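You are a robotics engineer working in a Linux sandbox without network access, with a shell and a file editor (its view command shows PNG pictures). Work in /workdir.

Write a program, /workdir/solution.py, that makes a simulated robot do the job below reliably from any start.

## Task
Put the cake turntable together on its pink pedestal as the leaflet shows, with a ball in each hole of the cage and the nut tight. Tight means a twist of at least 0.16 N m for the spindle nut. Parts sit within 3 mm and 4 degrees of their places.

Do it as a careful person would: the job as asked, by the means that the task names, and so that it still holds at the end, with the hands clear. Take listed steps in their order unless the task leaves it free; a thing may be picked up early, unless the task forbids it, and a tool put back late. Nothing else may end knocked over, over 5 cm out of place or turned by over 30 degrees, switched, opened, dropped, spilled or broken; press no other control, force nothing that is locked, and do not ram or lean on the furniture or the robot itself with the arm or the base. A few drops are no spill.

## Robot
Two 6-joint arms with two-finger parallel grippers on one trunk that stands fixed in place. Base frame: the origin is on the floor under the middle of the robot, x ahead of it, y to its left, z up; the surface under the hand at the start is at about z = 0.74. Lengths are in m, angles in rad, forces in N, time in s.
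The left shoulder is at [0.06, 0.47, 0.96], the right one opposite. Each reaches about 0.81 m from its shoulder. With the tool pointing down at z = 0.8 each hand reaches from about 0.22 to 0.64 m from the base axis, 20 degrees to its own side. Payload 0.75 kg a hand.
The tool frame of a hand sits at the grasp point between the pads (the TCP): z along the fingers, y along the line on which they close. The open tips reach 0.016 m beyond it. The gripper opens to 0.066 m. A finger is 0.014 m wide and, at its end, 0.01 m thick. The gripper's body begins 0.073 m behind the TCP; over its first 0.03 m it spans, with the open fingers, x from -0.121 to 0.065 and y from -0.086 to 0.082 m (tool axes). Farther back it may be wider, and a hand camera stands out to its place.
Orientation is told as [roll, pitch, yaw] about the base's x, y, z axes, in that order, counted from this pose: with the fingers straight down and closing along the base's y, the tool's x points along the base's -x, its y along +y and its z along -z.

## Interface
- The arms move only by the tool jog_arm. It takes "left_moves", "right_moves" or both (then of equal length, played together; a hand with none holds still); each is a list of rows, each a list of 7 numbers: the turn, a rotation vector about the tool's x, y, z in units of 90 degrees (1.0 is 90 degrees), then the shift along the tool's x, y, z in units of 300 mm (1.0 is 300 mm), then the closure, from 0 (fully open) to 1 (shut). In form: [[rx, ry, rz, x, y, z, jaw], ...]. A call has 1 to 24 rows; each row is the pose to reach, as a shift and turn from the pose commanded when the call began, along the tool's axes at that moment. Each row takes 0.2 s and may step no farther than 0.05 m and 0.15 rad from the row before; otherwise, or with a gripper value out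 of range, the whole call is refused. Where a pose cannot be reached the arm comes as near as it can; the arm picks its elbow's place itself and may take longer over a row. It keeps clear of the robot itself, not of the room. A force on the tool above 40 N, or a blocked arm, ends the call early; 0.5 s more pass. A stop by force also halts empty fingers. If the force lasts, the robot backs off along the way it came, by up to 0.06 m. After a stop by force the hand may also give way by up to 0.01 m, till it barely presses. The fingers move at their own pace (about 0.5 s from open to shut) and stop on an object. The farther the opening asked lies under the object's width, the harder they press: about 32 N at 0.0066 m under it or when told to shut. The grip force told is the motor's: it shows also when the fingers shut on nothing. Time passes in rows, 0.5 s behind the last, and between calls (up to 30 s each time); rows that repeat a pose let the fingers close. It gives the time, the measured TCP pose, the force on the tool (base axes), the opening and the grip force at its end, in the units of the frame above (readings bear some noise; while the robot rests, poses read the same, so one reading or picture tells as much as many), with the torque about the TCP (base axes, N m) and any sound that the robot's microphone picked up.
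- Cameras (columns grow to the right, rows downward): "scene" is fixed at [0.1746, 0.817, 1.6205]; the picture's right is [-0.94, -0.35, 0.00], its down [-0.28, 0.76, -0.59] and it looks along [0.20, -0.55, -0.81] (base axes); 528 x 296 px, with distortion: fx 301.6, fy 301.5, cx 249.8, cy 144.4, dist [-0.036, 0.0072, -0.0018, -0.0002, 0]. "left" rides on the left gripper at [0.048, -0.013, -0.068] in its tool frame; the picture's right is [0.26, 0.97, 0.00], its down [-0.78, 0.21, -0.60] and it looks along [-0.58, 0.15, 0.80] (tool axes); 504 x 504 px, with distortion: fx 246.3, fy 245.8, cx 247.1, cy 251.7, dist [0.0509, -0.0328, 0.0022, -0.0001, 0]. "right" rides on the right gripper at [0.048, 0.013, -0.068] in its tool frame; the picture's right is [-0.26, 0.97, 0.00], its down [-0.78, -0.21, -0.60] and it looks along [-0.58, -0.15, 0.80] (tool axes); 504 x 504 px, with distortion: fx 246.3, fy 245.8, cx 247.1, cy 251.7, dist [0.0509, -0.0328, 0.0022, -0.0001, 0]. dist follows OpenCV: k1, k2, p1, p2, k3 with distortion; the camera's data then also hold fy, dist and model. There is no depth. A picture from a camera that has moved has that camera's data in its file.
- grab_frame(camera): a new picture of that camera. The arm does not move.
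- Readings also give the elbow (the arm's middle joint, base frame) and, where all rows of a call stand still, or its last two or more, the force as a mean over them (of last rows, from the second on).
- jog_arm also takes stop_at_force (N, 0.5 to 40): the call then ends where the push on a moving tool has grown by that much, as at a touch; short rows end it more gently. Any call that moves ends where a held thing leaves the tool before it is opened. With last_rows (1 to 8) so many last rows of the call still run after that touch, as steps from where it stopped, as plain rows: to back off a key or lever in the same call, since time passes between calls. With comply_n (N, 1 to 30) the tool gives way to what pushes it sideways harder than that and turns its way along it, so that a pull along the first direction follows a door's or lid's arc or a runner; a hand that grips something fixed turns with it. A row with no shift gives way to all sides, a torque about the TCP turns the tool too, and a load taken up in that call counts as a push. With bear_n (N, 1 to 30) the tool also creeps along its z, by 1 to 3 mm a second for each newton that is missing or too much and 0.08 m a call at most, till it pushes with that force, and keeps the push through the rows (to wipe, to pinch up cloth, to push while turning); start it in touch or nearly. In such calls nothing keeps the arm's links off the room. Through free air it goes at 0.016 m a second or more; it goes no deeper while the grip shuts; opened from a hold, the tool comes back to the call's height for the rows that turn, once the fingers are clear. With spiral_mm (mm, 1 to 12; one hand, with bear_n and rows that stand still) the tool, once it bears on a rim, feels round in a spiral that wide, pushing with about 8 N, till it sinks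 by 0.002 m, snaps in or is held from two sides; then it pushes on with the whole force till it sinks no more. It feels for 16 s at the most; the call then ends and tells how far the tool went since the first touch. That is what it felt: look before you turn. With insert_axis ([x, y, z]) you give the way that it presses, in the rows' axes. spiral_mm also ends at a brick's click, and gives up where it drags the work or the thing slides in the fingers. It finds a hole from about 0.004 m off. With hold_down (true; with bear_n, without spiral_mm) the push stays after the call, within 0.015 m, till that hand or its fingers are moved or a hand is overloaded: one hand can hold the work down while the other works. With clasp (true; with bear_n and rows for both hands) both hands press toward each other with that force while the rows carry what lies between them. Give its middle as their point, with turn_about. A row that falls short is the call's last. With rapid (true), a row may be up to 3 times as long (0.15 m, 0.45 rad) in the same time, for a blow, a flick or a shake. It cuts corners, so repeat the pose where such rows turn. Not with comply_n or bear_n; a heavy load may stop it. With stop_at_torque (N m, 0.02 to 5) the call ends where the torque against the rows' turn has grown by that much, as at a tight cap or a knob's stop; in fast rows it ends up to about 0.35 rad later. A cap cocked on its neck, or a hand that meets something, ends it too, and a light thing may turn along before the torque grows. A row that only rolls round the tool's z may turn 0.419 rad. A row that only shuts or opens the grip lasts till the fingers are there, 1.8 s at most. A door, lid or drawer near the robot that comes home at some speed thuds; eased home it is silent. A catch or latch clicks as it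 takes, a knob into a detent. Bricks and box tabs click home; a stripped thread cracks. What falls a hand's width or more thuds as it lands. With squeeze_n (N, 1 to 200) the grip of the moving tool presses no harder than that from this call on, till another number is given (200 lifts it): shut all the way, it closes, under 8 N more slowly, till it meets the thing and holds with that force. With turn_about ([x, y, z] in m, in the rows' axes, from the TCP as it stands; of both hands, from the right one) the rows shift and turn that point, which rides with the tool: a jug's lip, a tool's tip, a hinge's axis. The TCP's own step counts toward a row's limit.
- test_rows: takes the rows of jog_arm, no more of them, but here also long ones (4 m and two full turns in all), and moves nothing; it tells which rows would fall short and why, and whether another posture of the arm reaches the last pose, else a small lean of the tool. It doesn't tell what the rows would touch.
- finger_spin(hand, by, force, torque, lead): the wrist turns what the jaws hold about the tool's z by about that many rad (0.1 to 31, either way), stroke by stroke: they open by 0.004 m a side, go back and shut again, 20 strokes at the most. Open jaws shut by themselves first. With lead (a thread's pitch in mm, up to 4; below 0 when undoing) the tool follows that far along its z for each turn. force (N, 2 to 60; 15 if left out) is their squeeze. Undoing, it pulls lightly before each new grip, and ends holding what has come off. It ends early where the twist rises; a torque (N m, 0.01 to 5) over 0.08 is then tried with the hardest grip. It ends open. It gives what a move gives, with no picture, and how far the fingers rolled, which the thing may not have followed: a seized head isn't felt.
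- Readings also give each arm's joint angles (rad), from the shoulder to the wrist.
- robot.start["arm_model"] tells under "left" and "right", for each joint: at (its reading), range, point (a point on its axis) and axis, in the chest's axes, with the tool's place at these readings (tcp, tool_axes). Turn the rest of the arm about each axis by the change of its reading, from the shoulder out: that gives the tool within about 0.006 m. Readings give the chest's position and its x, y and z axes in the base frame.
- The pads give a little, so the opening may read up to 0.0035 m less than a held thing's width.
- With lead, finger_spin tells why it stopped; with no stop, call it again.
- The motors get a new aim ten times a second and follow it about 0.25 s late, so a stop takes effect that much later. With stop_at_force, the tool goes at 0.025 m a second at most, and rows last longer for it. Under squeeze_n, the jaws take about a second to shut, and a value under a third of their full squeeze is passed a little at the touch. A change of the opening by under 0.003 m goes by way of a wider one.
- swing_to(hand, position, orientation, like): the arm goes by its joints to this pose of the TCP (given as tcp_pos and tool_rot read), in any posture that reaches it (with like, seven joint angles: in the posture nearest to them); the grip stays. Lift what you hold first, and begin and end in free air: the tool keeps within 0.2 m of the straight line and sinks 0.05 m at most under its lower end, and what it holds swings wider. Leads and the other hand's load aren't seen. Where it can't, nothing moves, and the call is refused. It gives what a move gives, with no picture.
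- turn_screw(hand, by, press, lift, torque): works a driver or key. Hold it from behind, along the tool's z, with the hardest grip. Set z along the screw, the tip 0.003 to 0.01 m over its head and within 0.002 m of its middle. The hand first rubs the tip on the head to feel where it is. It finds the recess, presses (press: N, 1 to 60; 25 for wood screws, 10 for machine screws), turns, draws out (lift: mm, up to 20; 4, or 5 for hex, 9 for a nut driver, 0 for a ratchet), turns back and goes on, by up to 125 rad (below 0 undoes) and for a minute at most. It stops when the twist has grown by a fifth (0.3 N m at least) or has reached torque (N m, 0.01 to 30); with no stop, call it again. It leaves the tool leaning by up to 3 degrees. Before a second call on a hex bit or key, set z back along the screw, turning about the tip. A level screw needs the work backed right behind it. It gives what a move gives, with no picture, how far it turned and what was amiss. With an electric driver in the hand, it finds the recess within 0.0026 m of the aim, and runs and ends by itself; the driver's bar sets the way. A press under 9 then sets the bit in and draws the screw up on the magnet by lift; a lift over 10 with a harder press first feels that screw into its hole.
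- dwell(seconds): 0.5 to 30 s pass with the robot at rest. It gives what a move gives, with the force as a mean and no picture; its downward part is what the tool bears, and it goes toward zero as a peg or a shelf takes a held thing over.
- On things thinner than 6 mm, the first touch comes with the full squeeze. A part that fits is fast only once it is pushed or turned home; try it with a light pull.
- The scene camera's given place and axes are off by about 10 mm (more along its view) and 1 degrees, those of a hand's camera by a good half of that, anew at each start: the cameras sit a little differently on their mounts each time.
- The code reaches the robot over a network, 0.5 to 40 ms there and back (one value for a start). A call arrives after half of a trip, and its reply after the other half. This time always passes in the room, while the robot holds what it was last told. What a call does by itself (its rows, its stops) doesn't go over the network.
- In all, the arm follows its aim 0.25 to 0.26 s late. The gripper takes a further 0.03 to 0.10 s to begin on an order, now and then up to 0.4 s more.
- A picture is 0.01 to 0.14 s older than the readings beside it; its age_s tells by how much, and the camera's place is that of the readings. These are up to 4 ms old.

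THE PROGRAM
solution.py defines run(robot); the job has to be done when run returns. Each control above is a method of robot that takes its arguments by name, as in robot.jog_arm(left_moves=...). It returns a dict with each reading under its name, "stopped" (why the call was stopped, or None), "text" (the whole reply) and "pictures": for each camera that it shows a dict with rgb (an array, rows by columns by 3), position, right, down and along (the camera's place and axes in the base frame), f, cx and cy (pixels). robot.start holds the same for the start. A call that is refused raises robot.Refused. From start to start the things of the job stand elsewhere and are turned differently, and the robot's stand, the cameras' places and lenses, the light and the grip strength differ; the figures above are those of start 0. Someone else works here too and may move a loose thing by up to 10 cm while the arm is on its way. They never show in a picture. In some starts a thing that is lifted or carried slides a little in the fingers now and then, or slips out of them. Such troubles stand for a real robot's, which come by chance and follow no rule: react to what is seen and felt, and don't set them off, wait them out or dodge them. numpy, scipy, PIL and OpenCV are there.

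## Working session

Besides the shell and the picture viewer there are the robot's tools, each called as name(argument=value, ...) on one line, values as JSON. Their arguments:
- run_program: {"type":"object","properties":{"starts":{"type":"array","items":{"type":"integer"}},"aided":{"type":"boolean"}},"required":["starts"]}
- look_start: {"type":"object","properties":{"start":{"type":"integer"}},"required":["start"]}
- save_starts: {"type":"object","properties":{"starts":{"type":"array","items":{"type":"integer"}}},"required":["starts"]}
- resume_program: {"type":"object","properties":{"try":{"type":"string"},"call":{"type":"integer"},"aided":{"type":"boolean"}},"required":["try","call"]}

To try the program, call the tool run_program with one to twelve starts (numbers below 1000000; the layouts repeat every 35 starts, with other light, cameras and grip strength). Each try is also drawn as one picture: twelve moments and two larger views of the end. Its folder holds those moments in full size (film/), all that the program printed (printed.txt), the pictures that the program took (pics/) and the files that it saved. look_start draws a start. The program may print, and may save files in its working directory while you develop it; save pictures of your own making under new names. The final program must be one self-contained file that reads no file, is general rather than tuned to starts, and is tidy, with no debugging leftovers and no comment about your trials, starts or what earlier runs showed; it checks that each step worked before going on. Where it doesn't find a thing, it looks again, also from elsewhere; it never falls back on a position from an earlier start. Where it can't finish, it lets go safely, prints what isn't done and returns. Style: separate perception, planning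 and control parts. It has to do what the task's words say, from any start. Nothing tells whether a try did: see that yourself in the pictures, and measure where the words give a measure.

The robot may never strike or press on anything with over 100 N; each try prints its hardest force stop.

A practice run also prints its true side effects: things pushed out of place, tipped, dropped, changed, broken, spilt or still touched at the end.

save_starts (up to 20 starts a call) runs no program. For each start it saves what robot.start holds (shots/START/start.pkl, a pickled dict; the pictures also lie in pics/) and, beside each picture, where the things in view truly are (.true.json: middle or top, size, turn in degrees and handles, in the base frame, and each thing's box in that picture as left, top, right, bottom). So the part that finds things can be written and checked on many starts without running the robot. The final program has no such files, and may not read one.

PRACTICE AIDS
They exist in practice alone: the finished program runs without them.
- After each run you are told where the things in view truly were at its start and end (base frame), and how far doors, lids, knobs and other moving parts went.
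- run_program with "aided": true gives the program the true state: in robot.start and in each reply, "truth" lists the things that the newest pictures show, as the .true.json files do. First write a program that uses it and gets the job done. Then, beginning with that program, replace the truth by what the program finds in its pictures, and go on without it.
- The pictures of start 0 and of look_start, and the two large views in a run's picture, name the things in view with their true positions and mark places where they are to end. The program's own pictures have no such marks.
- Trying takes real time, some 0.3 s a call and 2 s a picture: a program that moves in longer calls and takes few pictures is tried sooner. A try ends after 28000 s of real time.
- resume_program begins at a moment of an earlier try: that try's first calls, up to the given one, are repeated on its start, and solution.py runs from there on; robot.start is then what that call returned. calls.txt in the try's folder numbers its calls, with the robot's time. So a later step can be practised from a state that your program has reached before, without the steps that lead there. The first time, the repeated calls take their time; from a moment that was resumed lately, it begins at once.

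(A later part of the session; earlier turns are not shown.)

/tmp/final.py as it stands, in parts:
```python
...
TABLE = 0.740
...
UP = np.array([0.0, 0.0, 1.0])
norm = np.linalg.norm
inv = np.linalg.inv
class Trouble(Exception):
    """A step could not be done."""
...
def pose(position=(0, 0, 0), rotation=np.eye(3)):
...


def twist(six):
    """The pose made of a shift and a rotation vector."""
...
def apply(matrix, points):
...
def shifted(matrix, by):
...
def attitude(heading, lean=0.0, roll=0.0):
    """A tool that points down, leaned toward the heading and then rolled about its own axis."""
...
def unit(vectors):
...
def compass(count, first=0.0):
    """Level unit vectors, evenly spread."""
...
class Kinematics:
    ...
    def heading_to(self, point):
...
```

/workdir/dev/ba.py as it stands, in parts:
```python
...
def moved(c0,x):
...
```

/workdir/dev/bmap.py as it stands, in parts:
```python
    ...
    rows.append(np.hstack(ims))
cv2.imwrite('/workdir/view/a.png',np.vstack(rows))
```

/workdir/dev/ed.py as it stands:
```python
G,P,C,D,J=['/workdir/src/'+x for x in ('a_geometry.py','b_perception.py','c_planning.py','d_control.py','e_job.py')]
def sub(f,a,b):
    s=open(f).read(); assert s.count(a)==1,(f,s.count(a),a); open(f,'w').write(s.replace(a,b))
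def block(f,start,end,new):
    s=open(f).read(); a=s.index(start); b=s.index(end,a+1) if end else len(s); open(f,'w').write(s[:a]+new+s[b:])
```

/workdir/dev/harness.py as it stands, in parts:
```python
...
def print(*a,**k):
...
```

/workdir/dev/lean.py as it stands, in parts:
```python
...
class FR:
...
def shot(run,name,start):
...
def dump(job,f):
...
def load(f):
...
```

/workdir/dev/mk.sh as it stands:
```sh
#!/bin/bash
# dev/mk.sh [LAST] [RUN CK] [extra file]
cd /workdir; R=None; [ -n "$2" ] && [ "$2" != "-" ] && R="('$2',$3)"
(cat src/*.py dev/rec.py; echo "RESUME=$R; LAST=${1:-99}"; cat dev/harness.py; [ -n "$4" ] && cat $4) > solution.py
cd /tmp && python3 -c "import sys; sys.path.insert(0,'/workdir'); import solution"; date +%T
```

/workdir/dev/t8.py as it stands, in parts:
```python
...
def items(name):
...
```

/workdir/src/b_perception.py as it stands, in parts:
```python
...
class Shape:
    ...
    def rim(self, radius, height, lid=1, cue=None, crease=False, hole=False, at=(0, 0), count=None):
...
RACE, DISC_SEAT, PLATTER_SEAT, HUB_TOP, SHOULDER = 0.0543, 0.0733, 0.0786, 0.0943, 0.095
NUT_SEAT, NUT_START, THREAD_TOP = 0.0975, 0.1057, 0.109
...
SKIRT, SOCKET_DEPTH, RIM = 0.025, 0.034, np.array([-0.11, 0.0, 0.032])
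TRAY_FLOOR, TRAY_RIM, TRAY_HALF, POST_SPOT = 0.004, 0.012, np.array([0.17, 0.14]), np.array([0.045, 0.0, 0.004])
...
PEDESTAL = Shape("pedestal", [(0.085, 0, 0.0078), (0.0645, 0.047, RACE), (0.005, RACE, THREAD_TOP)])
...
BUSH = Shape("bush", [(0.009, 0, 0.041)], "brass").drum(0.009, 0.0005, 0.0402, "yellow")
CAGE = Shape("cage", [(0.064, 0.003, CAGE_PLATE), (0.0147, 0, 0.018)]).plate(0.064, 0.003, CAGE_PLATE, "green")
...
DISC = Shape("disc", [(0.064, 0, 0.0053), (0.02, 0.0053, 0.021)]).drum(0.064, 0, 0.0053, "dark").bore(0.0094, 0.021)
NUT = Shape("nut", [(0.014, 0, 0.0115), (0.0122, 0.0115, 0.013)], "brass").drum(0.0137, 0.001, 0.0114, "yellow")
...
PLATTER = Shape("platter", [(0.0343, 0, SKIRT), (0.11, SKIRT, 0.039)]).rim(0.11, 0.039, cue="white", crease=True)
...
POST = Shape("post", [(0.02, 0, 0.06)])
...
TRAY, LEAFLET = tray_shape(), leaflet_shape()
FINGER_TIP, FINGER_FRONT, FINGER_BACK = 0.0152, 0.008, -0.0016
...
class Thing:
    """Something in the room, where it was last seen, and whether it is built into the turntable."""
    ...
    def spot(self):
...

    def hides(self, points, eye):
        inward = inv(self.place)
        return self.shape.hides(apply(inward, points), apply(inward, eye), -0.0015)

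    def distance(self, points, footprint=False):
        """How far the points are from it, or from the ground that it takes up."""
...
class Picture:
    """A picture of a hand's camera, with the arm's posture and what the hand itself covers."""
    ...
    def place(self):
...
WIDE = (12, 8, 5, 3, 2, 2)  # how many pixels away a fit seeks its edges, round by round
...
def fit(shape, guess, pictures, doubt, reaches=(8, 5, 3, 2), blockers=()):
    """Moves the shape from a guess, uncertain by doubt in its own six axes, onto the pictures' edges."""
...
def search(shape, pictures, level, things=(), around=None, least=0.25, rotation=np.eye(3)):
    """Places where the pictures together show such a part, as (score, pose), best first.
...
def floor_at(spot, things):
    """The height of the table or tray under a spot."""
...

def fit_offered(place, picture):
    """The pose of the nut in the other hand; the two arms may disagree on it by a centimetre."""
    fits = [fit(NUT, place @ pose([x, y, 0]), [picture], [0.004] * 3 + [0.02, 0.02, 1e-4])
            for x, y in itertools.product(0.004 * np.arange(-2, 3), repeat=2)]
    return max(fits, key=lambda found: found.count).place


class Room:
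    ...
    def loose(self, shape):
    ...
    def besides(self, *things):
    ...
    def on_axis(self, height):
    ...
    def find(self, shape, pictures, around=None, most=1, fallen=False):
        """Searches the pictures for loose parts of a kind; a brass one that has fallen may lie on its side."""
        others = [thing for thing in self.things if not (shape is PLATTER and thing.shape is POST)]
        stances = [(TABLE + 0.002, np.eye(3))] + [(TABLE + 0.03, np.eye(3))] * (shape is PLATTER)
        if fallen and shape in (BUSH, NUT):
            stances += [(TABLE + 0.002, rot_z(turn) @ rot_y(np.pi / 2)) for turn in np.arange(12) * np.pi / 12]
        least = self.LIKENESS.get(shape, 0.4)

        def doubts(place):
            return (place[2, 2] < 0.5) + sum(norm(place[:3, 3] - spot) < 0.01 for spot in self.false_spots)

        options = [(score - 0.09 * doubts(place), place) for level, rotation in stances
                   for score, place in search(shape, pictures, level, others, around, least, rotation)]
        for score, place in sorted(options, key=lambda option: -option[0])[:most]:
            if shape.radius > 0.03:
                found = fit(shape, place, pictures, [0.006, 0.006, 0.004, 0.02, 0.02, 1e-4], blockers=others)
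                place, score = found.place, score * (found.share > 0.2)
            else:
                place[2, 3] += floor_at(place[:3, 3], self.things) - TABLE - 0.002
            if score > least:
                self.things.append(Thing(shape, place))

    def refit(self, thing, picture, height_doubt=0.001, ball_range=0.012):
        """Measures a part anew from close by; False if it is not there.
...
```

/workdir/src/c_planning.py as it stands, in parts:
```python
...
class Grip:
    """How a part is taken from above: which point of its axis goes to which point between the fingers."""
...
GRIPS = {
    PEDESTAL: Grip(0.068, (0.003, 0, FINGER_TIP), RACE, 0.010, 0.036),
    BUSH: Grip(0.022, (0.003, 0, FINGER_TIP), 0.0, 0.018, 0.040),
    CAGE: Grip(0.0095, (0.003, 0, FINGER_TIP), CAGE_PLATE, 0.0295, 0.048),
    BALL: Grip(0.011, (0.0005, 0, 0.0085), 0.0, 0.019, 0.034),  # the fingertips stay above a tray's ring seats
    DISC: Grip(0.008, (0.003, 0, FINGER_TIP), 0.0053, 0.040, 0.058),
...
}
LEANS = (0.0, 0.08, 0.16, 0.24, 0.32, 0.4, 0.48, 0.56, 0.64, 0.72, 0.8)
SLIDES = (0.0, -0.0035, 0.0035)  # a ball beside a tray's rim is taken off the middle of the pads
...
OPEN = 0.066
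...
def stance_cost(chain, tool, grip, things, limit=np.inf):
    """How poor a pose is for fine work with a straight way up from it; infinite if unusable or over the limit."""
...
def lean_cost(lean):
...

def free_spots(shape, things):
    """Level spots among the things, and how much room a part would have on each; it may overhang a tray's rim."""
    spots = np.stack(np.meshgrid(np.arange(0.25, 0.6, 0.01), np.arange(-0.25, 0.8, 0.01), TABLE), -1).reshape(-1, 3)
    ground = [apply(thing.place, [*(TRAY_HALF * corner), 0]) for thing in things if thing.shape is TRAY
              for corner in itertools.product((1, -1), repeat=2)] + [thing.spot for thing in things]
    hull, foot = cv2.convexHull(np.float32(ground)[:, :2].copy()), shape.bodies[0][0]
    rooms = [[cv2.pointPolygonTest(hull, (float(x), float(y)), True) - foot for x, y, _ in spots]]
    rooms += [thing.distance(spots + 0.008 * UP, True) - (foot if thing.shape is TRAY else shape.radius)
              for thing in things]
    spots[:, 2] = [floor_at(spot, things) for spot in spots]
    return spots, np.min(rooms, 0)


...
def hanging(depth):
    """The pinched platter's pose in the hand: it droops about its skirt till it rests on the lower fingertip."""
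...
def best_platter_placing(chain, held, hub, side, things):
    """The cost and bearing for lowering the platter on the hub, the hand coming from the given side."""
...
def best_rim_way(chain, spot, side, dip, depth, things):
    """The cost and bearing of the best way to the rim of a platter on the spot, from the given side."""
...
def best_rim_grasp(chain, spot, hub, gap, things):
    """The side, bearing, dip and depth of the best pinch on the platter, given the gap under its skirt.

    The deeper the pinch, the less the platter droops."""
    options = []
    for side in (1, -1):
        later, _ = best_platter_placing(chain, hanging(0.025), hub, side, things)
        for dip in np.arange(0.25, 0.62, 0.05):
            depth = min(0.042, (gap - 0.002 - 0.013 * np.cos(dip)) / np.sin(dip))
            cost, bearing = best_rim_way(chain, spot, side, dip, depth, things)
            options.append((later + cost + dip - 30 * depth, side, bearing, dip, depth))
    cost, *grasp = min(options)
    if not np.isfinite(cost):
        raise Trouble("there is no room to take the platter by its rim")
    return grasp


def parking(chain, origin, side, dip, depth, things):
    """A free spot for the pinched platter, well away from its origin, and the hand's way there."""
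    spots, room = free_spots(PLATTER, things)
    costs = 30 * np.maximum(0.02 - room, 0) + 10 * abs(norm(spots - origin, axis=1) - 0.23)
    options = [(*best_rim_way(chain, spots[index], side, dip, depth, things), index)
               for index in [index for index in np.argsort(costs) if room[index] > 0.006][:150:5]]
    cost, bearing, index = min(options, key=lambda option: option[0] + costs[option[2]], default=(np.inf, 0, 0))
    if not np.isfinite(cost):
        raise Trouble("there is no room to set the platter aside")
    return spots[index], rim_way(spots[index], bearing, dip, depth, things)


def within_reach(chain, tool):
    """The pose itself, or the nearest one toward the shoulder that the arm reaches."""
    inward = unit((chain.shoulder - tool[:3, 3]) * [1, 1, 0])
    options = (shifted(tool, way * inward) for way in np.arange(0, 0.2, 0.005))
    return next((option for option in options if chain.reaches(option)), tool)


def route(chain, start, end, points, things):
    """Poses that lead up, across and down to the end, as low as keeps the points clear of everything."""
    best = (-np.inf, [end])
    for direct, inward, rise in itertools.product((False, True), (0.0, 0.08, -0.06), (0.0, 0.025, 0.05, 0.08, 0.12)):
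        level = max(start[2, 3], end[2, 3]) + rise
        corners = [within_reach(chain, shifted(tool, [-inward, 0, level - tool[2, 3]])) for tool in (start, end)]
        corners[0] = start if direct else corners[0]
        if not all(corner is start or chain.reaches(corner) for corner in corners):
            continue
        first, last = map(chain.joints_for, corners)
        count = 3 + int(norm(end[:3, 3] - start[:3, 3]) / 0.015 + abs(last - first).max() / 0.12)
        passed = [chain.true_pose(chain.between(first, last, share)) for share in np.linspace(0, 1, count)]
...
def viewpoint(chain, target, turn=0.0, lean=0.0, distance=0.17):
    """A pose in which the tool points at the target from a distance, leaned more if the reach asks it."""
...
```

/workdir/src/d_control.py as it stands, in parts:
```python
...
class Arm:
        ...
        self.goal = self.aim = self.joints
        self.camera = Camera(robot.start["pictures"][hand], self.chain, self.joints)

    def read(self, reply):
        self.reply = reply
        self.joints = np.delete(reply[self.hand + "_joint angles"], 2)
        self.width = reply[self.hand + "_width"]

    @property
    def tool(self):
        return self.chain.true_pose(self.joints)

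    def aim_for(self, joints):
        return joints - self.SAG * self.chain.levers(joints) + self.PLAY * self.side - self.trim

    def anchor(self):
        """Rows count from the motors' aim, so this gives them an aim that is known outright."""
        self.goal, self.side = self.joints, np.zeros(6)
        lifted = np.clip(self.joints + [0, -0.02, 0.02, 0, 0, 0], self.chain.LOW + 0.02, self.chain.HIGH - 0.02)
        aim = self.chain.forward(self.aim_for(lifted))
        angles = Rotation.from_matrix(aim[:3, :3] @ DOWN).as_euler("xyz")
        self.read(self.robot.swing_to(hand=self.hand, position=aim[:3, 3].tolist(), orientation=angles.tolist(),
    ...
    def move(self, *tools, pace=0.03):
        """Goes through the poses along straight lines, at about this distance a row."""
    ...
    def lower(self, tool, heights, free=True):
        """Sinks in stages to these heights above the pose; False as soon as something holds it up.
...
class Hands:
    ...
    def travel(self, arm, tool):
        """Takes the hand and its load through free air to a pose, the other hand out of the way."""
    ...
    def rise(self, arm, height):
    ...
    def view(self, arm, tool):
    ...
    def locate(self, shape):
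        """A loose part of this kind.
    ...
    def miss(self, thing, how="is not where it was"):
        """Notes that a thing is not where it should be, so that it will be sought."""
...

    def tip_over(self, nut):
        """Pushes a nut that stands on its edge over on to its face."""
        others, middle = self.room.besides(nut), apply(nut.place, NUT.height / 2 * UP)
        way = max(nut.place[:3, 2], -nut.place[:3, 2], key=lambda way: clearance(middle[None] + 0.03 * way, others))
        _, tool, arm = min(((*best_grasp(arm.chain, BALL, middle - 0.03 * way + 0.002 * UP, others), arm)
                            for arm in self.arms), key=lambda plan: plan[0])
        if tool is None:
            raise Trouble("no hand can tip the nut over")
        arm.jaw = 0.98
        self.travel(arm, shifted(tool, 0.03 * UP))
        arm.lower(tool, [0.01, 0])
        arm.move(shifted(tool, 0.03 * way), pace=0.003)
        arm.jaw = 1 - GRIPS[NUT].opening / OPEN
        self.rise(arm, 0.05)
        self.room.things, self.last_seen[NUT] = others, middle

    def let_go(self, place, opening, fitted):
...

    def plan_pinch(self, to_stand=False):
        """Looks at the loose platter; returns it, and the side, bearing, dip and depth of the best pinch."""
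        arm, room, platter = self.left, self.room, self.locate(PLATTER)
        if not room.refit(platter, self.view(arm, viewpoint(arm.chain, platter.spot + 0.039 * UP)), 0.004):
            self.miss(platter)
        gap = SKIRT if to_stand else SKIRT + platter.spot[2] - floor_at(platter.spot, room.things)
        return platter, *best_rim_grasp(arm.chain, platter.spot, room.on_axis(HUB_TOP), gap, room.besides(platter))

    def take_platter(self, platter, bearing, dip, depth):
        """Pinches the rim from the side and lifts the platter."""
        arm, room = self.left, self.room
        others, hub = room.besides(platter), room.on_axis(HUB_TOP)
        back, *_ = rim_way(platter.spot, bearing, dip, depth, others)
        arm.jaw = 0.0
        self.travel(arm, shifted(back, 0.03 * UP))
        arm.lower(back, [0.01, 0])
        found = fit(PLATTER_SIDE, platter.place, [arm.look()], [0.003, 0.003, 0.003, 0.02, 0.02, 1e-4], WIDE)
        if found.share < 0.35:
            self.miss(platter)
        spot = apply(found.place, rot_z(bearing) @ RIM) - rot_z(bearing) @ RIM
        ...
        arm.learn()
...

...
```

```bash
cd /workdir; export OMP_NUM_THREADS=1 OPENBLAS_NUM_THREADS=1
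cat > /tmp/l1.py <<'EOF'
exec(open('/workdir/dev/lean.py').read().split("if __name__")[0])
job=load('/tmp/j301.pkl'); room=job.room; start=pickle.load(open('/workdir/shots/301/start.pkl','rb'))
room.things=[t for t in room.things if t.shape in (PEDESTAL,LEAFLET,TRAY,POST)]
for s,h in ((BUSH,RACE),(CAGE,RACE),(DISC,DISC_SEAT),(NUT,NUT_SEAT)): room.things.append(Thing(s,pose(room.on_axis(h)),True))
room.filled=[True]*6
dump(job,'/tmp/j301b.pkl')
arm=job.hands.left
for tri in ((677,679,681),(686,688,690),(704,706,708),(724,726,728)):
    pics=[Picture(arm.camera,shot('048_start301',f'{n}_left',start),0.0) if n<680 and 0 else Picture(arm.camera,shot('048_start301',f'{n}_left',start),0.044 if n<695 else .066) for n in tri]
    others=[t for t in room.things if t.shape is not POST]
    opts=[(sc,pl) for lv in (TABLE+.002,TABLE+.03,TABLE+.06) for sc,pl in search(PLATTER,pics,lv,others,(np.array([.5,.3,0]),.16),0.3)[:1]]
    print(tri,[(round(sc,2),pl[:3,3].round(3).tolist()) for sc,pl in opts])
    for sc,pl in opts[:2]:
        t0=time.time(); res=[]
        for way in [0*UP,*compass(6)]:
            top=pose(.039*UP); g=pl@top@twist(np.r_[0,0,0,.3*way])@inv(top)
            f=fit(PLATTER,g,pics,[.03,.03,.03,.2,.2,1e-4],(30,20,*WIDE),others)
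            res.append((f.count,round(f.share,2),apply(f.place,.0195*UP).round(3).tolist(),f.place[:2,2].round(2).tolist()))
        print('  ',round(time.time()-t0,1),res[0],[r[0] for r in res],max(res))
EOF
python3 /tmp/l1.py
```

```text
(677, 679, 681) [(np.float64(0.49), [0.502, 0.318, 0.742]), (np.float64(0.72), [0.489, 0.318, 0.77]), (np.float64(0.55), [0.48, 0.317, 0.8])]
   0.3 (182, 0.98, [0.495, 0.311, 0.778], [-0.22, 0.32]) [182, 27, 76, 180, 179, 181, 37] (182, 0.98, [0.495, 0.311, 0.778], [-0.22, 0.32])
   0.3 (72, 0.39, [0.494, 0.313, 0.779], [-0.15, 0.2]) [72, 74, 72, 66, 179, 180, 180] (180, 0.98, [0.495, 0.311, 0.778], [-0.22, 0.32])
(686, 688, 690) [(np.float64(0.53), [0.504, 0.303, 0.742]), (np.float64(0.64), [0.503, 0.298, 0.77]), (np.float64(0.43), [0.478, 0.326, 0.8])]
   0.2 (188, 0.96, [0.495, 0.311, 0.778], [-0.22, 0.32]) [188, 191, 192, 191, 190, 187, 189] (192, 0.97, [0.495, 0.311, 0.778], [-0.22, 0.32])
   0.3 (188, 0.96, [0.495, 0.311, 0.778], [-0.22, 0.32]) [188, 191, 194, 191, 191, 189, 190] (194, 0.98, [0.495, 0.311, 0.778], [-0.22, 0.32])
(704, 706, 708) [(np.float64(0.53), [0.505, 0.303, 0.742]), (np.float64(0.56), [0.5, 0.299, 0.77]), (np.float64(0.51), [0.476, 0.324, 0.8])]
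   0.3 (194, 0.93, [0.495, 0.311, 0.778], [-0.22, 0.31]) [194, 194, 196, 193, 194, 197, 193] (197, 0.94, [0.495, 0.311, 0.778], [-0.22, 0.31])
   0.3 (194, 0.93, [0.495, 0.311, 0.778], [-0.22, 0.31]) [194, 194, 196, 192, 195, 196, 193] (196, 0.94, [0.495, 0.311, 0.778], [-0.22, 0.31])
(724, 726, 728) [(np.float64(0.7), [0.513, 0.303, 0.742]), (np.float64(0.61), [0.497, 0.301, 0.77]), (np.float64(0.54), [0.468, 0.292, 0.8])]
   0.3 (206, 1.0, [0.495, 0.311, 0.778], [-0.22, 0.32]) [206, 207, 207, 206, 206, 206, 206] (207, 1.0, [0.495, 0.311, 0.778], [-0.22, 0.32])
   0.3 (206, 1.0, [0.495, 0.311, 0.778], [-0.22, 0.32]) [206, 87, 207, 206, 206, 206, 206] (207, 1.0, [0.495, 0.311, 0.778], [-0.22, 0.32])
```

```bash
cd /workdir; export OMP_NUM_THREADS=1 OPENBLAS_NUM_THREADS=1
grep -h "fit platter " runs/04[346]_*/dev.txt | python3 -c "
import sys,re,numpy as np
T=[(np.hypot(*map(float,m.group(2).split(','))),float(m.group(1).split(',')[2])) for l in sys.stdin for m in [re.search(r'platter \[(.*?)\] moved.*tilt \[(.*?)\]',l)] if m]
T=np.array(T); L=T[T[:,1]<800]; print(len(L),np.sort(L[:,0])[-8:].round())"
cat > /tmp/e2.py <<'EOF'
from ed import *
sub(P,'''def fit_offered(place, picture):''','''def fit_fallen(guess, pictures, blockers):
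    """The fit of a platter that may have come to rest aslant."""
    top = pose(PLATTER.height * UP)
    tilted = [guess @ top @ twist(np.r_[0, 0, 0, 0.3 * way]) @ inv(top) for way in (0 * UP, *compass(6))]
    fits = [fit(PLATTER, place, pictures, [0.03] * 3 + [0.2, 0.2, 1e-4], (30, 20, *WIDE), blockers) for place in tilted]
    return max(fits, key=lambda found: found.count)


def fit_offered(place, picture):''')
sub(P,'''                found = fit(shape, place, pictures, [0.006, 0.006, 0.004, 0.02, 0.02, 1e-4], blockers=others)
                place, score''','''                found = (fit_fallen(place, pictures, others) if fallen and shape is PLATTER else
                         fit(shape, place, pictures, [0.006, 0.006, 0.004, 0.02, 0.02, 1e-4], blockers=others))
                place, score''')
sub(C,'''def free_spots(shape, things):
    """Level spots among the things, and how much room a part would have on each; it may overhang a tray's rim."""
''','''def rooms_left(shape, spots, things):
    """How much room each thing leaves a part on each of the spots; the part may overhang a tray's rim."""
    return np.array([thing.distance(spots + 0.008 * UP, True) -
                     (shape.bodies[0][0] if thing.shape is TRAY else shape.radius) for thing in things])


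def free_spots(shape, things):
    """Level spots among the things, and how much room a part would have on each."""
''')
sub(C,'''    hull, foot = cv2.convexHull(np.float32(ground)[:, :2].copy()), shape.bodies[0][0]
    rooms = [[cv2.pointPolygonTest(hull, (float(x), float(y)), True) - foot for x, y, _ in spots]]
    rooms += [thing.distance(spots + 0.008 * UP, True) - (foot if thing.shape is TRAY else shape.radius)
              for thing in things]
    spots[:, 2] = [floor_at(spot, things) for spot in spots]
    return spots, np.min(rooms, 0)
''','''    hull, foot = cv2.convexHull(np.float32(ground)[:, :2].copy()), shape.bodies[0][0]
    inside = [cv2.pointPolygonTest(hull, (float(x), float(y)), True) - foot for x, y, _ in spots]
    room = np.minimum(inside, rooms_left(shape, spots, things).min(0))
    spots[:, 2] = [floor_at(spot, things) for spot in spots]
    return spots, room
''')
sub(C,'''    """The side, bearing, dip and depth of the best pinch on the platter, given the gap under its skirt.
''','''    """The side, bearing, dip and depth of the best pinch on the platter, given the gap under its skirt; or None.
''')
sub(C,'''    cost, *grasp = min(options)
    if not np.isfinite(cost):
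        raise Trouble("there is no room to take the platter by its rim")
    return grasp
''','''    cost, *grasp = min(options)
    return grasp if np.isfinite(cost) else None


def best_push(chain, platter, spot, things):
    """The cost and the first and last pose of the shut fingers that push the platter to a spot by its rim."""
    middle = apply(platter.place, SKIRT * UP)
    way, best = unit((spot - middle) * [1, 1, 0]), (np.inf, None, None)
    tips = np.linspace(middle - 0.14 * way, spot - 0.12 * way, 4) * [1, 1, 0] + (TABLE + TRAY_RIM + 0.007) * UP
    for lean, turn in itertools.product(LEANS[:6:2], np.arange(-4, 5) * np.pi / 6):
        rotation = attitude(chain.heading_to(tips[0]) + turn, lean)
        tools, cost = [pose(tip - FINGER_TIP * rotation[:, 2], rotation) for tip in tips], lean_cost(lean)
        for tool, obstacles in zip(tools, ([platter, *things], things, things, things)):
            cost += stance_cost(chain, tool, SHUT, obstacles, 2 * (best[0] - cost)) / 2 if cost < best[0] else np.inf
        best = (cost, tools[0], tools[-1]) if cost < best[0] else best
    return best


def best_shove(chains, platter, hub, things):
    """Which chain pushes the platter, from and to which pose, till it stands level where the first one can pinch it."""
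    spots, room = free_spots(PLATTER, things)
    origin, best = np.r_[platter.spot[:2], TABLE], (np.inf, None)
    costs = 30 * np.maximum(0.03 - room, 0) + 8 * norm(spots - origin, axis=1)
    placings = {side: best_platter_placing(chains[0], hanging(0.025), hub, side, things)[0] for side in (1, -1)}
    for index in [index for index in np.argsort(costs) if room[index] > 0.008 and costs[index] < 2][::2]:
        passed = rooms_left(PLATTER, np.linspace(origin, spots[index], 12), things)
        if costs[index] < best[0] and (passed > np.minimum(passed[:, :1], 0) - 0.002).all():
            cost = costs[index] + min(later + best_rim_way(chains[0], spots[index], side, 0.4, 0.025, things)[0]
                                      for side, later in placings.items())
            for chain in chains if cost < best[0] else ():
                push, *tools = best_push(chain, platter, spots[index], things)
                best = (cost + push, (chain, *tools)) if cost + push < best[0] else best
    if best[1] is None:
        raise Trouble("there is no room to take the platter by its rim")
    return best[1]
''')
sub(C,'''LEANS = (0.0''','''SHUT = Grip(0.0, (0, 0, FINGER_TIP), 0.0, 0.002, 0.002)  # the fingers as a pusher
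LEANS = (0.0''')
sub(D,'''    def tip_over(self, nut):''','''    def shove(self, thing, arm, start, end):
        """Pushes a thing with the shut fingers; it has to be sought anew afterwards."""
        arm.jaw = 1 - SHUT.opening / OPEN
        self.travel(arm, shifted(start, 0.03 * UP))
        arm.lower(start, [0.01, 0])
        arm.move(end, pace=0.003)
        self.rise(arm, 0.05)
        arm.jaw = 1 - GRIPS[NUT].opening / OPEN
        self.room.things, self.last_seen[thing.shape] = self.room.besides(thing), thing.spot + (end - start)[:3, 3]

    def tip_over(self, nut):''')
sub(D,'''        arm.jaw = 0.98
        self.travel(arm, shifted(tool, 0.03 * UP))
        arm.lower(tool, [0.01, 0])
        arm.move(shifted(tool, 0.03 * way), pace=0.003)
        arm.jaw = 1 - GRIPS[NUT].opening / OPEN
        self.rise(arm, 0.05)
        self.room.things, self.last_seen[NUT] = others, middle
''','''        self.shove(nut, arm, tool, shifted(tool, 0.03 * way))
''')
block(D,'    def plan_pinch(self','    def take_platter(','''    def plan_pinch(self, to_stand=False):
        """Looks at the loose platter; returns it, and the side, bearing, dip and depth of the best pinch.

        A platter that leans on something, or stands where it cannot be pinched, is pushed clear instead."""
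        arm, room, platter = self.left, self.room, self.locate(PLATTER)
        if not room.refit(platter, self.view(arm, viewpoint(arm.chain, platter.spot + 0.039 * UP)), 0.004):
            self.miss(platter)
        others, hub, level = room.besides(platter), room.on_axis(HUB_TOP), platter.place[2, 2] > np.cos(0.12)
        gap = SKIRT if to_stand else SKIRT + platter.spot[2] - floor_at(platter.spot, room.things)
        pinch = best_rim_grasp(arm.chain, platter.spot, hub, gap, others) if level else None
        if pinch is None:
            if level and platter.spot[2] > TABLE + TRAY_RIM:
                raise Trouble("there is no room to take the platter off its post")
            chain, *tools = best_shove([arm.chain for arm in self.arms], platter, hub, others)
            self.shove(platter, next(arm for arm in self.arms if arm.chain is chain), *tools)
            raise Trouble("the platter had to be pushed clear")
        return platter, *pinch

''')
EOF
PYTHONPATH=dev:$PYTHONPATH python3 /tmp/e2.py
cat > /tmp/l2.py <<'EOF'
exec(open('/workdir/dev/lean.py').read().split("if __name__")[0])
job=load('/tmp/j301b.pkl'); room=job.room; start=pickle.load(open('/workdir/shots/301/start.pkl','rb')); arm=job.hands.left
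pics=[Picture(arm.camera,shot('048_start301',f'{n}_left',start),0.044) for n in (677,679,681)]
room.find(PLATTER,pics,(np.array([.52,.27,0]),.16),fallen=True); p=room.loose(PLATTER)[0]; print(p.place.round(3))
t0=time.time(); ch,a,b=best_shove([x.chain for x in job.hands.arms],p,room.on_axis(HUB_TOP),room.besides(p)); print(time.time()-t0,ch.sign,a.round(3),b[:3,3].round(3))
EOF
python3 /tmp/l2.py
```

```text
36 [10. 10. 10. 10. 11. 11. 11. 12.]
[[ 0.97   0.096 -0.225  0.499]
 [-0.02   0.948  0.317  0.305]
 [ 0.244 -0.302  0.922  0.76 ]
 [ 0.     0.     0.     1.   ]]Traceback (most recent call last):
  File "/tmp/l2.py", line 5, in <module>
    t0=time.time(); ch,a,b=best_shove([x.chain for x in job.hands.arms],p,room.on_axis(HUB_TOP),room.besides(p)); print(time.time()-t0,ch.sign,a.round(3),b[:3,3].round(3))
                           ~~~~~~~~~~^^^^^^^^^^^^^^^^^^^^^^^^^^^^^^^^^^^^^^^^^^^^^^^^^^^^^^^^^^^^^^^^^^^^^^^^^^^
  File "<string>", line 1292, in best_shove
Trouble: there is no room to take the platter by its rim
```

```bash
cd /workdir; export OMP_NUM_THREADS=1 OPENBLAS_NUM_THREADS=1
cat > /tmp/l3.py <<'EOF'
exec(open('/tmp/l2.py').read().split("t0=time")[0].replace("; print(p.place.round(3))",""))
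things=room.besides(p); hub=room.on_axis(HUB_TOP); chains=[x.chain for x in job.hands.arms]
spots,rm=free_spots(PLATTER,things); origin=np.r_[p.spot[:2],TABLE]
costs=30*np.maximum(.03-rm,0)+8*norm(spots-origin,axis=1)
print({side:best_platter_placing(chains[0],hanging(.025),hub,side,things)[0] for side in (1,-1)})
for i in [i for i in np.argsort(costs) if rm[i]>.008 and costs[i]<2.2][::7]:
    passed=rooms_left(PLATTER,np.linspace(origin,spots[i],12),things); ok=(passed>np.minimum(passed[:,:1],0)-.002).all()
    if ok: print(spots[i].round(2),round(costs[i],2),[round(best_rim_way(chains[0],spots[i],s,.4,.025,things)[0],2) for s in (1,-1)],[round(best_push(c,p,spots[i],things)[0],2) for c in chains])
EOF
python3 /tmp/l3.py
```

```text
{1: np.float64(0.8604417330419213), -1: np.float64(0.474617188508868)}
[0.43 0.39 0.74] 0.88 [inf, inf] [inf, inf]
[0.44 0.39 0.74] 0.97 [inf, inf] [inf, inf]
[0.44 0.4  0.74] 1.05 [inf, inf] [inf, inf]
[0.47 0.4  0.74] 1.13 [inf, inf] [np.float64(5.13), inf]
[0.46 0.39 0.74] 1.21 [inf, inf] [np.float64(5.72), inf]
[0.48 0.41 0.74] 1.25 [inf, inf] [np.float64(4.32), inf]
[0.4  0.4  0.74] 1.3 [inf, inf] [inf, inf]
[0.39 0.4  0.74] 1.38 [inf, inf] [inf, inf]
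[0.53 0.41 0.74] 1.48 [inf, inf] [np.float64(0.51), inf]
[0.42 0.41 0.74] 1.53 [inf, inf] [inf, inf]
[0.41 0.41 0.74] 1.59 [inf, inf] [inf, inf]
[0.56 0.42 0.74] 1.7 [inf, inf] [np.float64(0.2), inf]
```

```bash
cd /workdir; export OMP_NUM_THREADS=1 OPENBLAS_NUM_THREADS=1
cat > /tmp/l3.py <<'EOF'
exec(open('/tmp/l2.py').read().split("t0=time")[0].replace("; print(p.place.round(3))",""))
things=room.besides(p); hub=room.on_axis(HUB_TOP); chains=[x.chain for x in job.hands.arms]
t0=time.time()
for y in (.28,.32,.36,.39,.41):
    row=[]
    for x in (.34,.38,.42,.46,.5,.54):
        s=np.array([x,y,TABLE]); g=best_rim_grasp(chains[0],s,hub,SKIRT,things) if rooms_left(PLATTER,s[None],things).min()>0 else 0
        row.append('      -      ' if g==0 else '    none     ' if g is None else '%+d %.1f %.2f %2.0f'%(g[0],g[1],g[2],g[3]*1e3))
    print(y,' | '.join(row))
print(time.time()-t0)
EOF
python3 /tmp/l3.py
```

```text
0.28 -1 -1.7 0.55 23 | -1 -1.5 0.50 24 |       -       |       -       |       -       |       -      
0.32 -1 -1.6 0.60 22 | -1 -1.4 0.60 22 |       -       |       -       |       -       |       -      
0.36 +1 1.2 0.50 24 | +1 1.2 0.50 24 | +1 1.0 0.50 24 |       -       |       -       |       -      
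0.39 -1 -1.8 0.50 24 | -1 -1.5 0.60 22 | -1 -1.2 0.60 22 | -1 -1.1 0.55 23 |       -       |       -      
0.41 -1 -1.8 0.60 22 | -1 -1.6 0.50 24 | -1 -1.3 0.50 24 | -1 -0.9 0.55 23 | -1 -0.9 0.50 24 | -1 -0.9 0.50 24
17.83670401573181
```

```bash
cd /workdir; export OMP_NUM_THREADS=1 OPENBLAS_NUM_THREADS=1
cat > /tmp/e3.py <<'EOF'
from ed import *
block(C,'def best_shove(','def parking(','''def best_shove(chains, platter, hub, things):
    """Which chain pushes the platter, from and to which pose, till it stands level where the first one can pinch it."""
    spots, room = free_spots(PLATTER, things)
    origin, options = np.r_[platter.spot[:2], TABLE], []
    costs = 30 * np.maximum(0.03 - room, 0) + 8 * norm(spots - origin, axis=1)
    for index in [index for index in np.argsort(costs) if room[index] > 0.008 and costs[index] < 2.4][::3]:
        passed = rooms_left(PLATTER, np.linspace(origin, spots[index], 12), things)
        for chain in chains if (passed > np.minimum(passed[:, :1], 0) - 0.002).all() else ():
            cost, *tools = best_push(chain, platter, spots[index], things)
            options.append((cost + costs[index], spots[index], chain, *tools))
    for cost, spot, *shove in sorted(options, key=lambda option: option[0]):
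        if np.isfinite(cost) and best_rim_grasp(chains[0], spot, hub, SKIRT, things):
            return shove
    raise Trouble("there is no room to take the platter by its rim")


''')
EOF
PYTHONPATH=dev:$PYTHONPATH python3 /tmp/e3.py; python3 /tmp/l2.py | tail -4
mkdir -p runs/syn301; python3 - <<'EOF'
exec(open('/workdir/dev/lean.py').read().split("if __name__")[0])
job=load('/tmp/j301b.pkl'); job.ncall=625; job.hands.last_seen[PLATTER]=np.array([.52,.27,.85])
for a in job.hands.arms: a.robot=FR(None)
dump(job,'/workdir/runs/syn301/ck14.pkl')
EOF
cat > dev/x_301.py <<'EOF'
_load0=_load
def _load(f,robot):
    job=_load0(f,robot)
    for a in job.hands.arms:
        a.read(robot.start); a.jaw=1-a.width/OPEN; a.anchor()
    return job
EOF
dev/mk.sh 99 syn301 14 dev/x_301.py
```

```text
2.18578839302063 -1.0 [[-0.872 -0.395  0.289  0.444]
 [-0.375  0.918  0.124  0.178]
 [-0.315  0.    -0.949  0.773]
 [ 0.     0.     0.     1.   ]] [0.487 0.304 0.773]
04:50:04
```

resume_program(try="048_start301", call=625)

```text
start 301: the program ran to its end; ended at 1098 s after 60 calls; force stops 0; side effects: none; picture: runs/050_start301/film.png
truly, at the start (base frame, m): turntable pedestal middle [0.562, 0.203, 0.794], turned -87.0 degrees; brass bush middle [0.455, 0.357, 0.761], turned -107.0 degrees; ball cage middle [0.43, 0.01, 0.753], turned -90.0 degrees; steel ball middle [0.338, 0.189, 0.749], turned -38.0 degrees; steel ball middle [0.544, -0.136, 0.756], turned -2.0 degrees; steel ball middle [0.518, -0.08, 0.753], turned 60.0 degrees; steel ball middle [0.316, -0.158, 0.749], turned -128.0 degrees; steel ball middle [0.448, -0.254, 0.749], turned -156.0 degrees; steel ball middle [0.39, 0.18, 0.749], turned -111.0 degrees; bearing disc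 middle [0.59, 0.01, 0.754], turned -90.0 degrees; turntable platter middle [0.426, 0.682, 0.763], turned -113.0 degrees; spindle nut middle [0.391, 0.274, 0.746], turned 6.0 degrees; bearing tray middle [0.51, -0.045, 0.746], turned -90.0 degrees; turntable leaflet middle [0.792, 0.26, 0.873], turned -90.0 degrees; platter tray middle [0.502, 0.597, 0.772], turned -88.0 degrees
truly, at the end (base frame, m): turntable pedestal middle [0.563, 0.203, 0.794], turned -87.0 degrees; turntable platter middle [0.564, 0.202, 0.839], turned -122.0 degrees; platter tray middle [0.51, 0.643, 0.772], turned -85.0 degrees
[642] the platter had to be pushed clear. ok 14
```

```bash
cd /workdir; export OMP_NUM_THREADS=1; sed -n 1,42p runs/050_start301/dev.txt | cut -c1-170; ls runs/050_start301/film; python3 - <<'EOF'
import cv2,glob,numpy as np
fs=sorted(glob.glob('/workdir/runs/050_start301/film/*.png'))
ims=[cv2.imread(f) for f in fs]; print(ims[0].shape)
h,w=ims[0].shape[:2]
ims=[cv2.putText(cv2.resize(im[:int(h*.6),int(w*.2):int(w*.7)],(330,222)),f.split('/')[-1],(2,12),0,.45,(0,255,255),1) for im,f in zip(ims,fs)]
cv2.imwrite('/workdir/view/a.png',np.vstack([np.hstack(ims[i:i+4]) for i in (0,4,8)]))
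EOF
```

```text
627 STEP 14 the platter
629   l move [521.2, 300.4, 947.3] lean 0.18 miss [-0.3, -1.3, -1.7] w 44.0 
631   l move [520.0, 270.0, 950.0] lean 0.00 miss [-0.5, 0.8, -0.2] w 44.0 
633   l move [498.6, 248.4, 947.3] lean 0.18 miss [0.6, 0.4, 0.0] w 44.0 
635   l move [495.9, 301.6, 969.2] lean 0.00 miss [-1.9, -0.3, -0.8] w 44.0 
636   fit platter [495.8, 301.6, 760.2] moved [-0.2, 0.1, -0.0] tilt [-226.0, 310.5] 1.0 70
637   l move [425.7, 183.0, 804.0] lean 0.16 miss [-0.7, 1.0, -0.8] w 2.2 
638   l move [425.7, 183.0, 784.0] lean 0.16 miss [0.4, 1.4, -0.3] w 2.2 
639   l move [425.7, 183.0, 774.0] lean 0.16 miss [-0.8, 2.2, -1.6] w 2.2 
641   l move [484.5, 301.6, 774.0] lean 0.16 miss [-1.9, -7.4, 1.7] w 1.8 
642   l move [484.5, 301.6, 824.0] lean 0.16 miss [-0.3, 1.2, -0.9] w 2.1 
642 !! Trouble: the platter had to be pushed clear.
643   l move [484.5, 301.6, 864.0] lean 0.16 miss [-1.0, -0.1, -0.2] w 44.3 
645   l move [546.4, 449.5, 947.3] lean 0.18 miss [-0.1, -1.2, -0.4] w 44.3 
647   l move [554.5, 420.2, 950.0] lean 0.00 miss [-0.8, 0.1, 1.0] w 44.3 
649   l move [540.7, 393.0, 947.3] lean 0.18 miss [0.5, 0.4, 0.3] w 44.3 
651   l move [549.2, 398.2, 949.7] lean 0.00 miss [-1.1, 0.4, -0.0] w 44.3 
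652   fit platter [549.1, 398.2, 740.8] moved [-0.1, -0.0, 0.0] tilt [-10.3, 3.4] 1.0 68
654   l move [431.5, 351.5, 839.0] lean 1.07 miss [-1.0, 0.4, -1.0] w 65.9 
655   l move [431.5, 351.5, 819.0] lean 1.07 miss [-0.7, 1.0, -2.2] w 65.9 
656   l move [431.5, 351.5, 809.0] lean 1.07 miss [-0.6, 0.5, -1.3] w 65.9 
657   fit platter's side [552.2, 397.5, 737.6] moved [3.1, -0.7, -3.1] tilt [24.3, -13.6] 0.677 199
658   l move [448.6, 355.2, 800.1] lean 1.07 miss [-1.5, -2.1, -1.3] w 65.9 
659   l move [473.1, 364.3, 785.9] lean 1.07 miss [-0.1, 0.2, -0.4] w 65.9 
660   l jaw 0 w 25.1 33.0 
662   l move [465.7, 361.5, 854.6] lean 1.80 miss [-0.1, -0.0, -2.8] w 13.4 
663   held platter [8.2, -59.0, 78.4] [5.3, 962.5, 271.2] at [546.3, 401.3, 810.4] [49.5, 18.0]
664   l move [470.1, 357.4, 909.9] lean 1.85 miss [-0.6, 1.7, -4.0] w 13.4 
665   l move [480.1, 171.2, 909.9] lean 1.85 miss [0.4, 0.6, -6.9] w 13.4 
666   held platter [8.1, -59.1, 78.0] [6.1, 962.6, 270.8] at [563.6, 209.1, 865.9] [12.6, -4.9]
666   fit turntable [559.8, 208.0, 737.7] moved [-4.5, 0.0, -2.3] tilt [3.8, -10.8] 0.689 73
667   l move [475.6, 170.2, 897.7] lean 1.85 miss [0.7, 0.8, -4.0] w 13.4 
668   l move [475.6, 170.2, 891.7] lean 1.85 miss [-0.1, 0.3, -1.8] w 13.4 
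669   held platter [8.0, -59.2, 77.9] [4.4, 962.3, 271.9] at [558.6, 208.2, 852.6] [9.5, -5.3]
669   fit turntable [564.8, 208.1, 736.7] moved [4.5, 1.1, -1.0] tilt [2.9, -11.0] 0.705 86
670   l move [480.4, 170.3, 882.7] lean 1.85 miss [-1.2, -1.5, 0.4] w 13.4 
671   l move [480.4, 170.3, 874.7] lean 1.85 miss [-0.1, 0.9, -2.0] w 13.4 
672   l move [480.4, 170.3, 870.7] lean 1.85 miss [0.0, 1.0, 0.5] w 13.4 
673   held platter [8.0, -59.2, 77.9] [4.3, 962.1, 272.6] at [564.0, 208.4, 834.8] [-0.4, -0.5]
673   fit turntable [563.6, 207.9, 737.3] moved [-1.4, 0.9, 0.6] tilt [0.9, -12.9] 0.68 70
674   l move [479.1, 170.0, 863.3] lean 1.85 miss [0.9, 0.9, -0.1] w 13.4 
675   l move [479.1, 170.0, 857.3] lean 1.85 miss [-0.3, -0.0, 0.1] w 13.4 
00_0s.png
01_46s.png
02_78s.png
03_144s.png
04_201s.png
05_253s.png
06_368s.png
07_459s.png
08_634s.png
09_866s.png
10_964s.png
11_1098s.png
(400, 640, 3)
```

View /workdir/view/a.png

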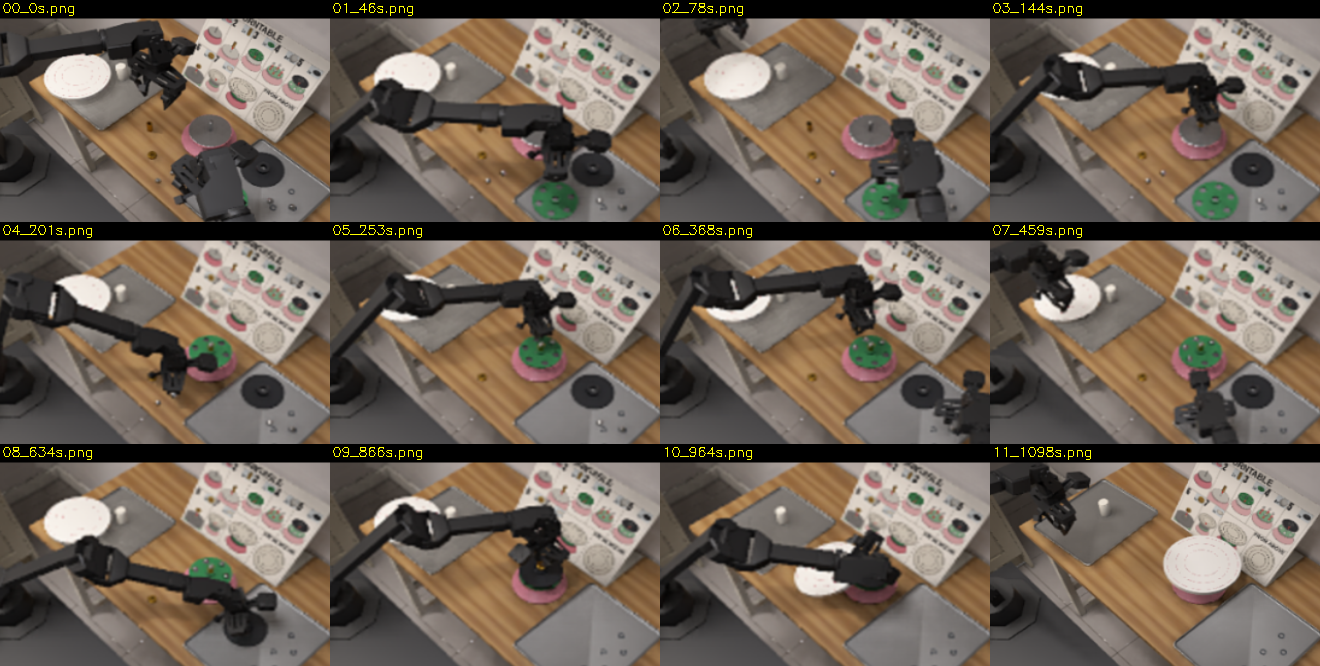

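```bash
cd /workdir; export OMP_NUM_THREADS=1 OPENBLAS_NUM_THREADS=1
cat > /tmp/l4.py <<'EOF'
exec(open('/workdir/dev/lean.py').read().split("if __name__")[0])
job=load('/tmp/j301b.pkl'); room=job.room; start=pickle.load(open('/workdir/shots/301/start.pkl','rb')); arm=job.hands.left
ns=[n for n in [os.path.basename(f)[:-4] for f in sorted(glob.glob('/workdir/runs/050_start301/pics/*left.png'))] if int(n[:3])>0]; print(ns[:12])
tray=[t for t in room.things if t.shape is TRAY and t.spot[1]>.3][0]
for some in (ns[-16:-12],ns[-12:-8]):
    pics=[Picture(arm.camera,shot('050_start301',n,start),.044) for n in some]
    fs=[fit(TRAY,shifted(tray.place,[0,dy,0]),pics,[.02,.02,1e-4,1e-4,1e-4,.05],WIDE) for dy in (0,.015,.03,.045)]; f=max(fs,key=lambda f:f.count)
    print(some,(f.place[:3,3]-tray.spot).round(3),f.count)
EOF
python3 /tmp/l4.py; ls runs/050_start301/pics | grep png | tail -18 | tr '\n' ' '
```

```text
['681_left', '683_left', '685_left', '687_left', '697_left', '700_left', '702_left', '704_left', '709_left', '715_left', '718_left', '721_left']
['681_left', '683_left', '685_left'] [ 0.002  0.001 -0.   ] 79
['687_left', '697_left', '700_left', '702_left'] [ 0.007  0.046 -0.   ] 67
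681_left.png 683_left.png 685_left.png 687_left.png 697_left.png 700_left.png 702_left.png 704_left.png 709_left.png 715_left.png 718_left.png 721_left.png 725_left.png 730_left.png 737_left.png 
```

```bash
cd /workdir; export OMP_NUM_THREADS=1 OPENBLAS_NUM_THREADS=1
cat > /tmp/e4.py <<'EOF'
from ed import *
block(C,'def best_shove(','def parking(','''def jostling(platter, spot, things):
    """How far the platter would push any thing on its way to a spot; while it leans, its low edge meets a tray."""
    rooms = rooms_left(PLATTER, np.linspace(np.r_[platter.spot[:2], TABLE], spot, 24), things)
    skirt = (PLATTER.radius - PLATTER.bodies[0][0]) * platter.aslant
    needed = np.array([skirt * (thing.shape is TRAY) for thing in things])
    return (np.minimum(rooms[:, 0], needed) - rooms.min(1)).max(initial=0)


def best_shove(chains, platter, hub, things):
    """Which chain pushes the platter, from and to which pose, till it stands level where the first one can pinch it."""
    spots, room = free_spots(PLATTER, things)
    costs, options = 30 * np.maximum(0.03 - room, 0) + 8 * norm((spots - platter.spot)[:, :2], axis=1), []
    for index in [index for index in np.argsort(costs) if room[index] > 0.008 and costs[index] < 2.4][::2]:
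        jostle = jostling(platter, spots[index], things)
        for chain in chains if jostle < 0.028 else ():
            cost, *tools = best_push(chain, platter, spots[index], things)
            options.append((cost + costs[index] + 80 * jostle, spots[index], chain, *tools))
    for cost, spot, *shove in sorted(options, key=lambda option: option[0]):
        if np.isfinite(cost) and best_rim_grasp(chains[0], spot, hub, SKIRT, things):
            return shove
    raise Trouble("there is no room to take the platter by its rim")


''')
sub(P,'''    def hides(self, points, eye):
        inward''','''    @property
    def aslant(self):
        return self.place[2, 2] < np.cos(0.12)

    def hides(self, points, eye):
        inward''')
sub(D,'''        others, hub, level = room.besides(platter), room.on_axis(HUB_TOP), platter.place[2, 2] > np.cos(0.12)
''','''        others, hub = room.besides(platter), room.on_axis(HUB_TOP)
''')
sub(D,'''best_rim_grasp(arm.chain, platter.spot, hub, gap, others) if level else None''','''None if platter.aslant else best_rim_grasp(arm.chain, platter.spot, hub, gap, others)''')
sub(D,'''            if level and platter.spot[2]''','''            if not platter.aslant and platter.spot[2]''')
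EOF
PYTHONPATH=dev:$PYTHONPATH python3 /tmp/e4.py; python3 /tmp/l2.py | tail -4
cat > /tmp/l3.py <<'EOF'
exec(open('/tmp/l2.py').read().split("t0=time")[0].replace("; print(p.place.round(3))",""))
things=room.besides(p); hub=room.on_axis(HUB_TOP); chains=[x.chain for x in job.hands.arms]
spots,rm=free_spots(PLATTER,things)
for y in np.arange(.42,.12,-.03):
    print('%.2f'%y,*['      -       ' if rm[i]<.008 else '%2.0f %2.0f %4.1f %3.1f'%(rm[i]*1e3,jostling(p,spots[i],things)*1e3,*[best_push(c,p,spots[i],things)[0] for c in chains]) for x in np.arange(.34,.6,.03) for i in [norm(spots[:,:2]-[x,y],axis=1).argmin()]],sep='|')
EOF
python3 /tmp/l3.py
```

```text
1.9106035232543945 -1.0 [[-0.264  0.961  0.087  0.631]
 [ 0.912  0.278 -0.302  0.333]
 [-0.315  0.    -0.949  0.773]
 [ 0.     0.     0.     1.   ]] [0.498 0.318 0.773]
0.42|      -       |      -       |      -       |      -       |      -       |      -       | 9 67  0.5 inf|10 66  0.3 inf|      -       
0.39|      -       |      -       |33 43  inf inf|31 41  inf inf|15 40  5.7 inf|      -       |      -       |      -       |      -       
0.36|      -       |      -       |29 13  inf inf|      -       |      -       |      -       |      -       |      -       |      -       
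0.33|      -       |      -       |10  0  1.7 inf|      -       |      -       |      -       |      -       |      -       |      -       
0.30|      -       |      -       |      -       |      -       |      -       |      -       |      -       |      -       |      -       
0.27|      -       |      -       |      -       |      -       |      -       |      -       |      -       |      -       |      -       
0.24|      -       |      -       |      -       |      -       |      -       |      -       |      -       |      -       |      -       
0.21|      -       |      -       |      -       |      -       |      -       |      -       |      -       |      -       |      -       
0.18|      -       |      -       |      -       |      -       |      -       |      -       |      -       |      -       |      -       
0.15|      -       |      -       |      -       |      -       |      -       |      -       |      -       |      -       |      -       
```

```bash
cd /workdir; dev/mk.sh 99 syn301 14 dev/x_301.py
```

```text
05:05:55
```

resume_program(try="048_start301", call=625)

```text
start 301: the program ran to its end; ended at 1239 s after 129 calls; force stops 0; side effects: none; picture: runs/051_start301/film.png
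truly, at the start (base frame, m): turntable pedestal middle [0.562, 0.203, 0.794], turned -87.0 degrees; brass bush middle [0.455, 0.357, 0.761], turned -107.0 degrees; ball cage middle [0.43, 0.01, 0.753], turned -90.0 degrees; steel ball middle [0.338, 0.189, 0.749], turned -38.0 degrees; steel ball middle [0.544, -0.136, 0.756], turned -2.0 degrees; steel ball middle [0.518, -0.08, 0.753], turned 60.0 degrees; steel ball middle [0.316, -0.158, 0.749], turned -128.0 degrees; steel ball middle [0.448, -0.254, 0.749], turned -156.0 degrees; steel ball middle [0.39, 0.18, 0.749], turned -111.0 degrees; bearing disc middle [0.59, 0.01, 0.754], turned -90.0 degrees; turntable platter middle [0.426, 0.682, 0.763], turned -113.0 degrees; spindle nut middle [0.391, 0.274, 0.746], turned 6.0 degrees; bearing tray middle [0.51, -0.045, 0.746], turned -90.0 degrees; turntable leaflet middle [0.792, 0.26, 0.873], turned -90.0 degrees; platter tray middle [0.502, 0.597, 0.772], turned -88.0 degrees
truly, at the end (base frame, m): turntable pedestal middle [0.563, 0.203, 0.794], turned -87.0 degrees; turntable platter middle [0.564, 0.202, 0.839], turned -66.0 degrees; platter tray middle [0.502, 0.597, 0.772], turned -88.0 degrees
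[642] the platter had to be pushed clear. [682] the platter is not down on the disc. ok 14
```

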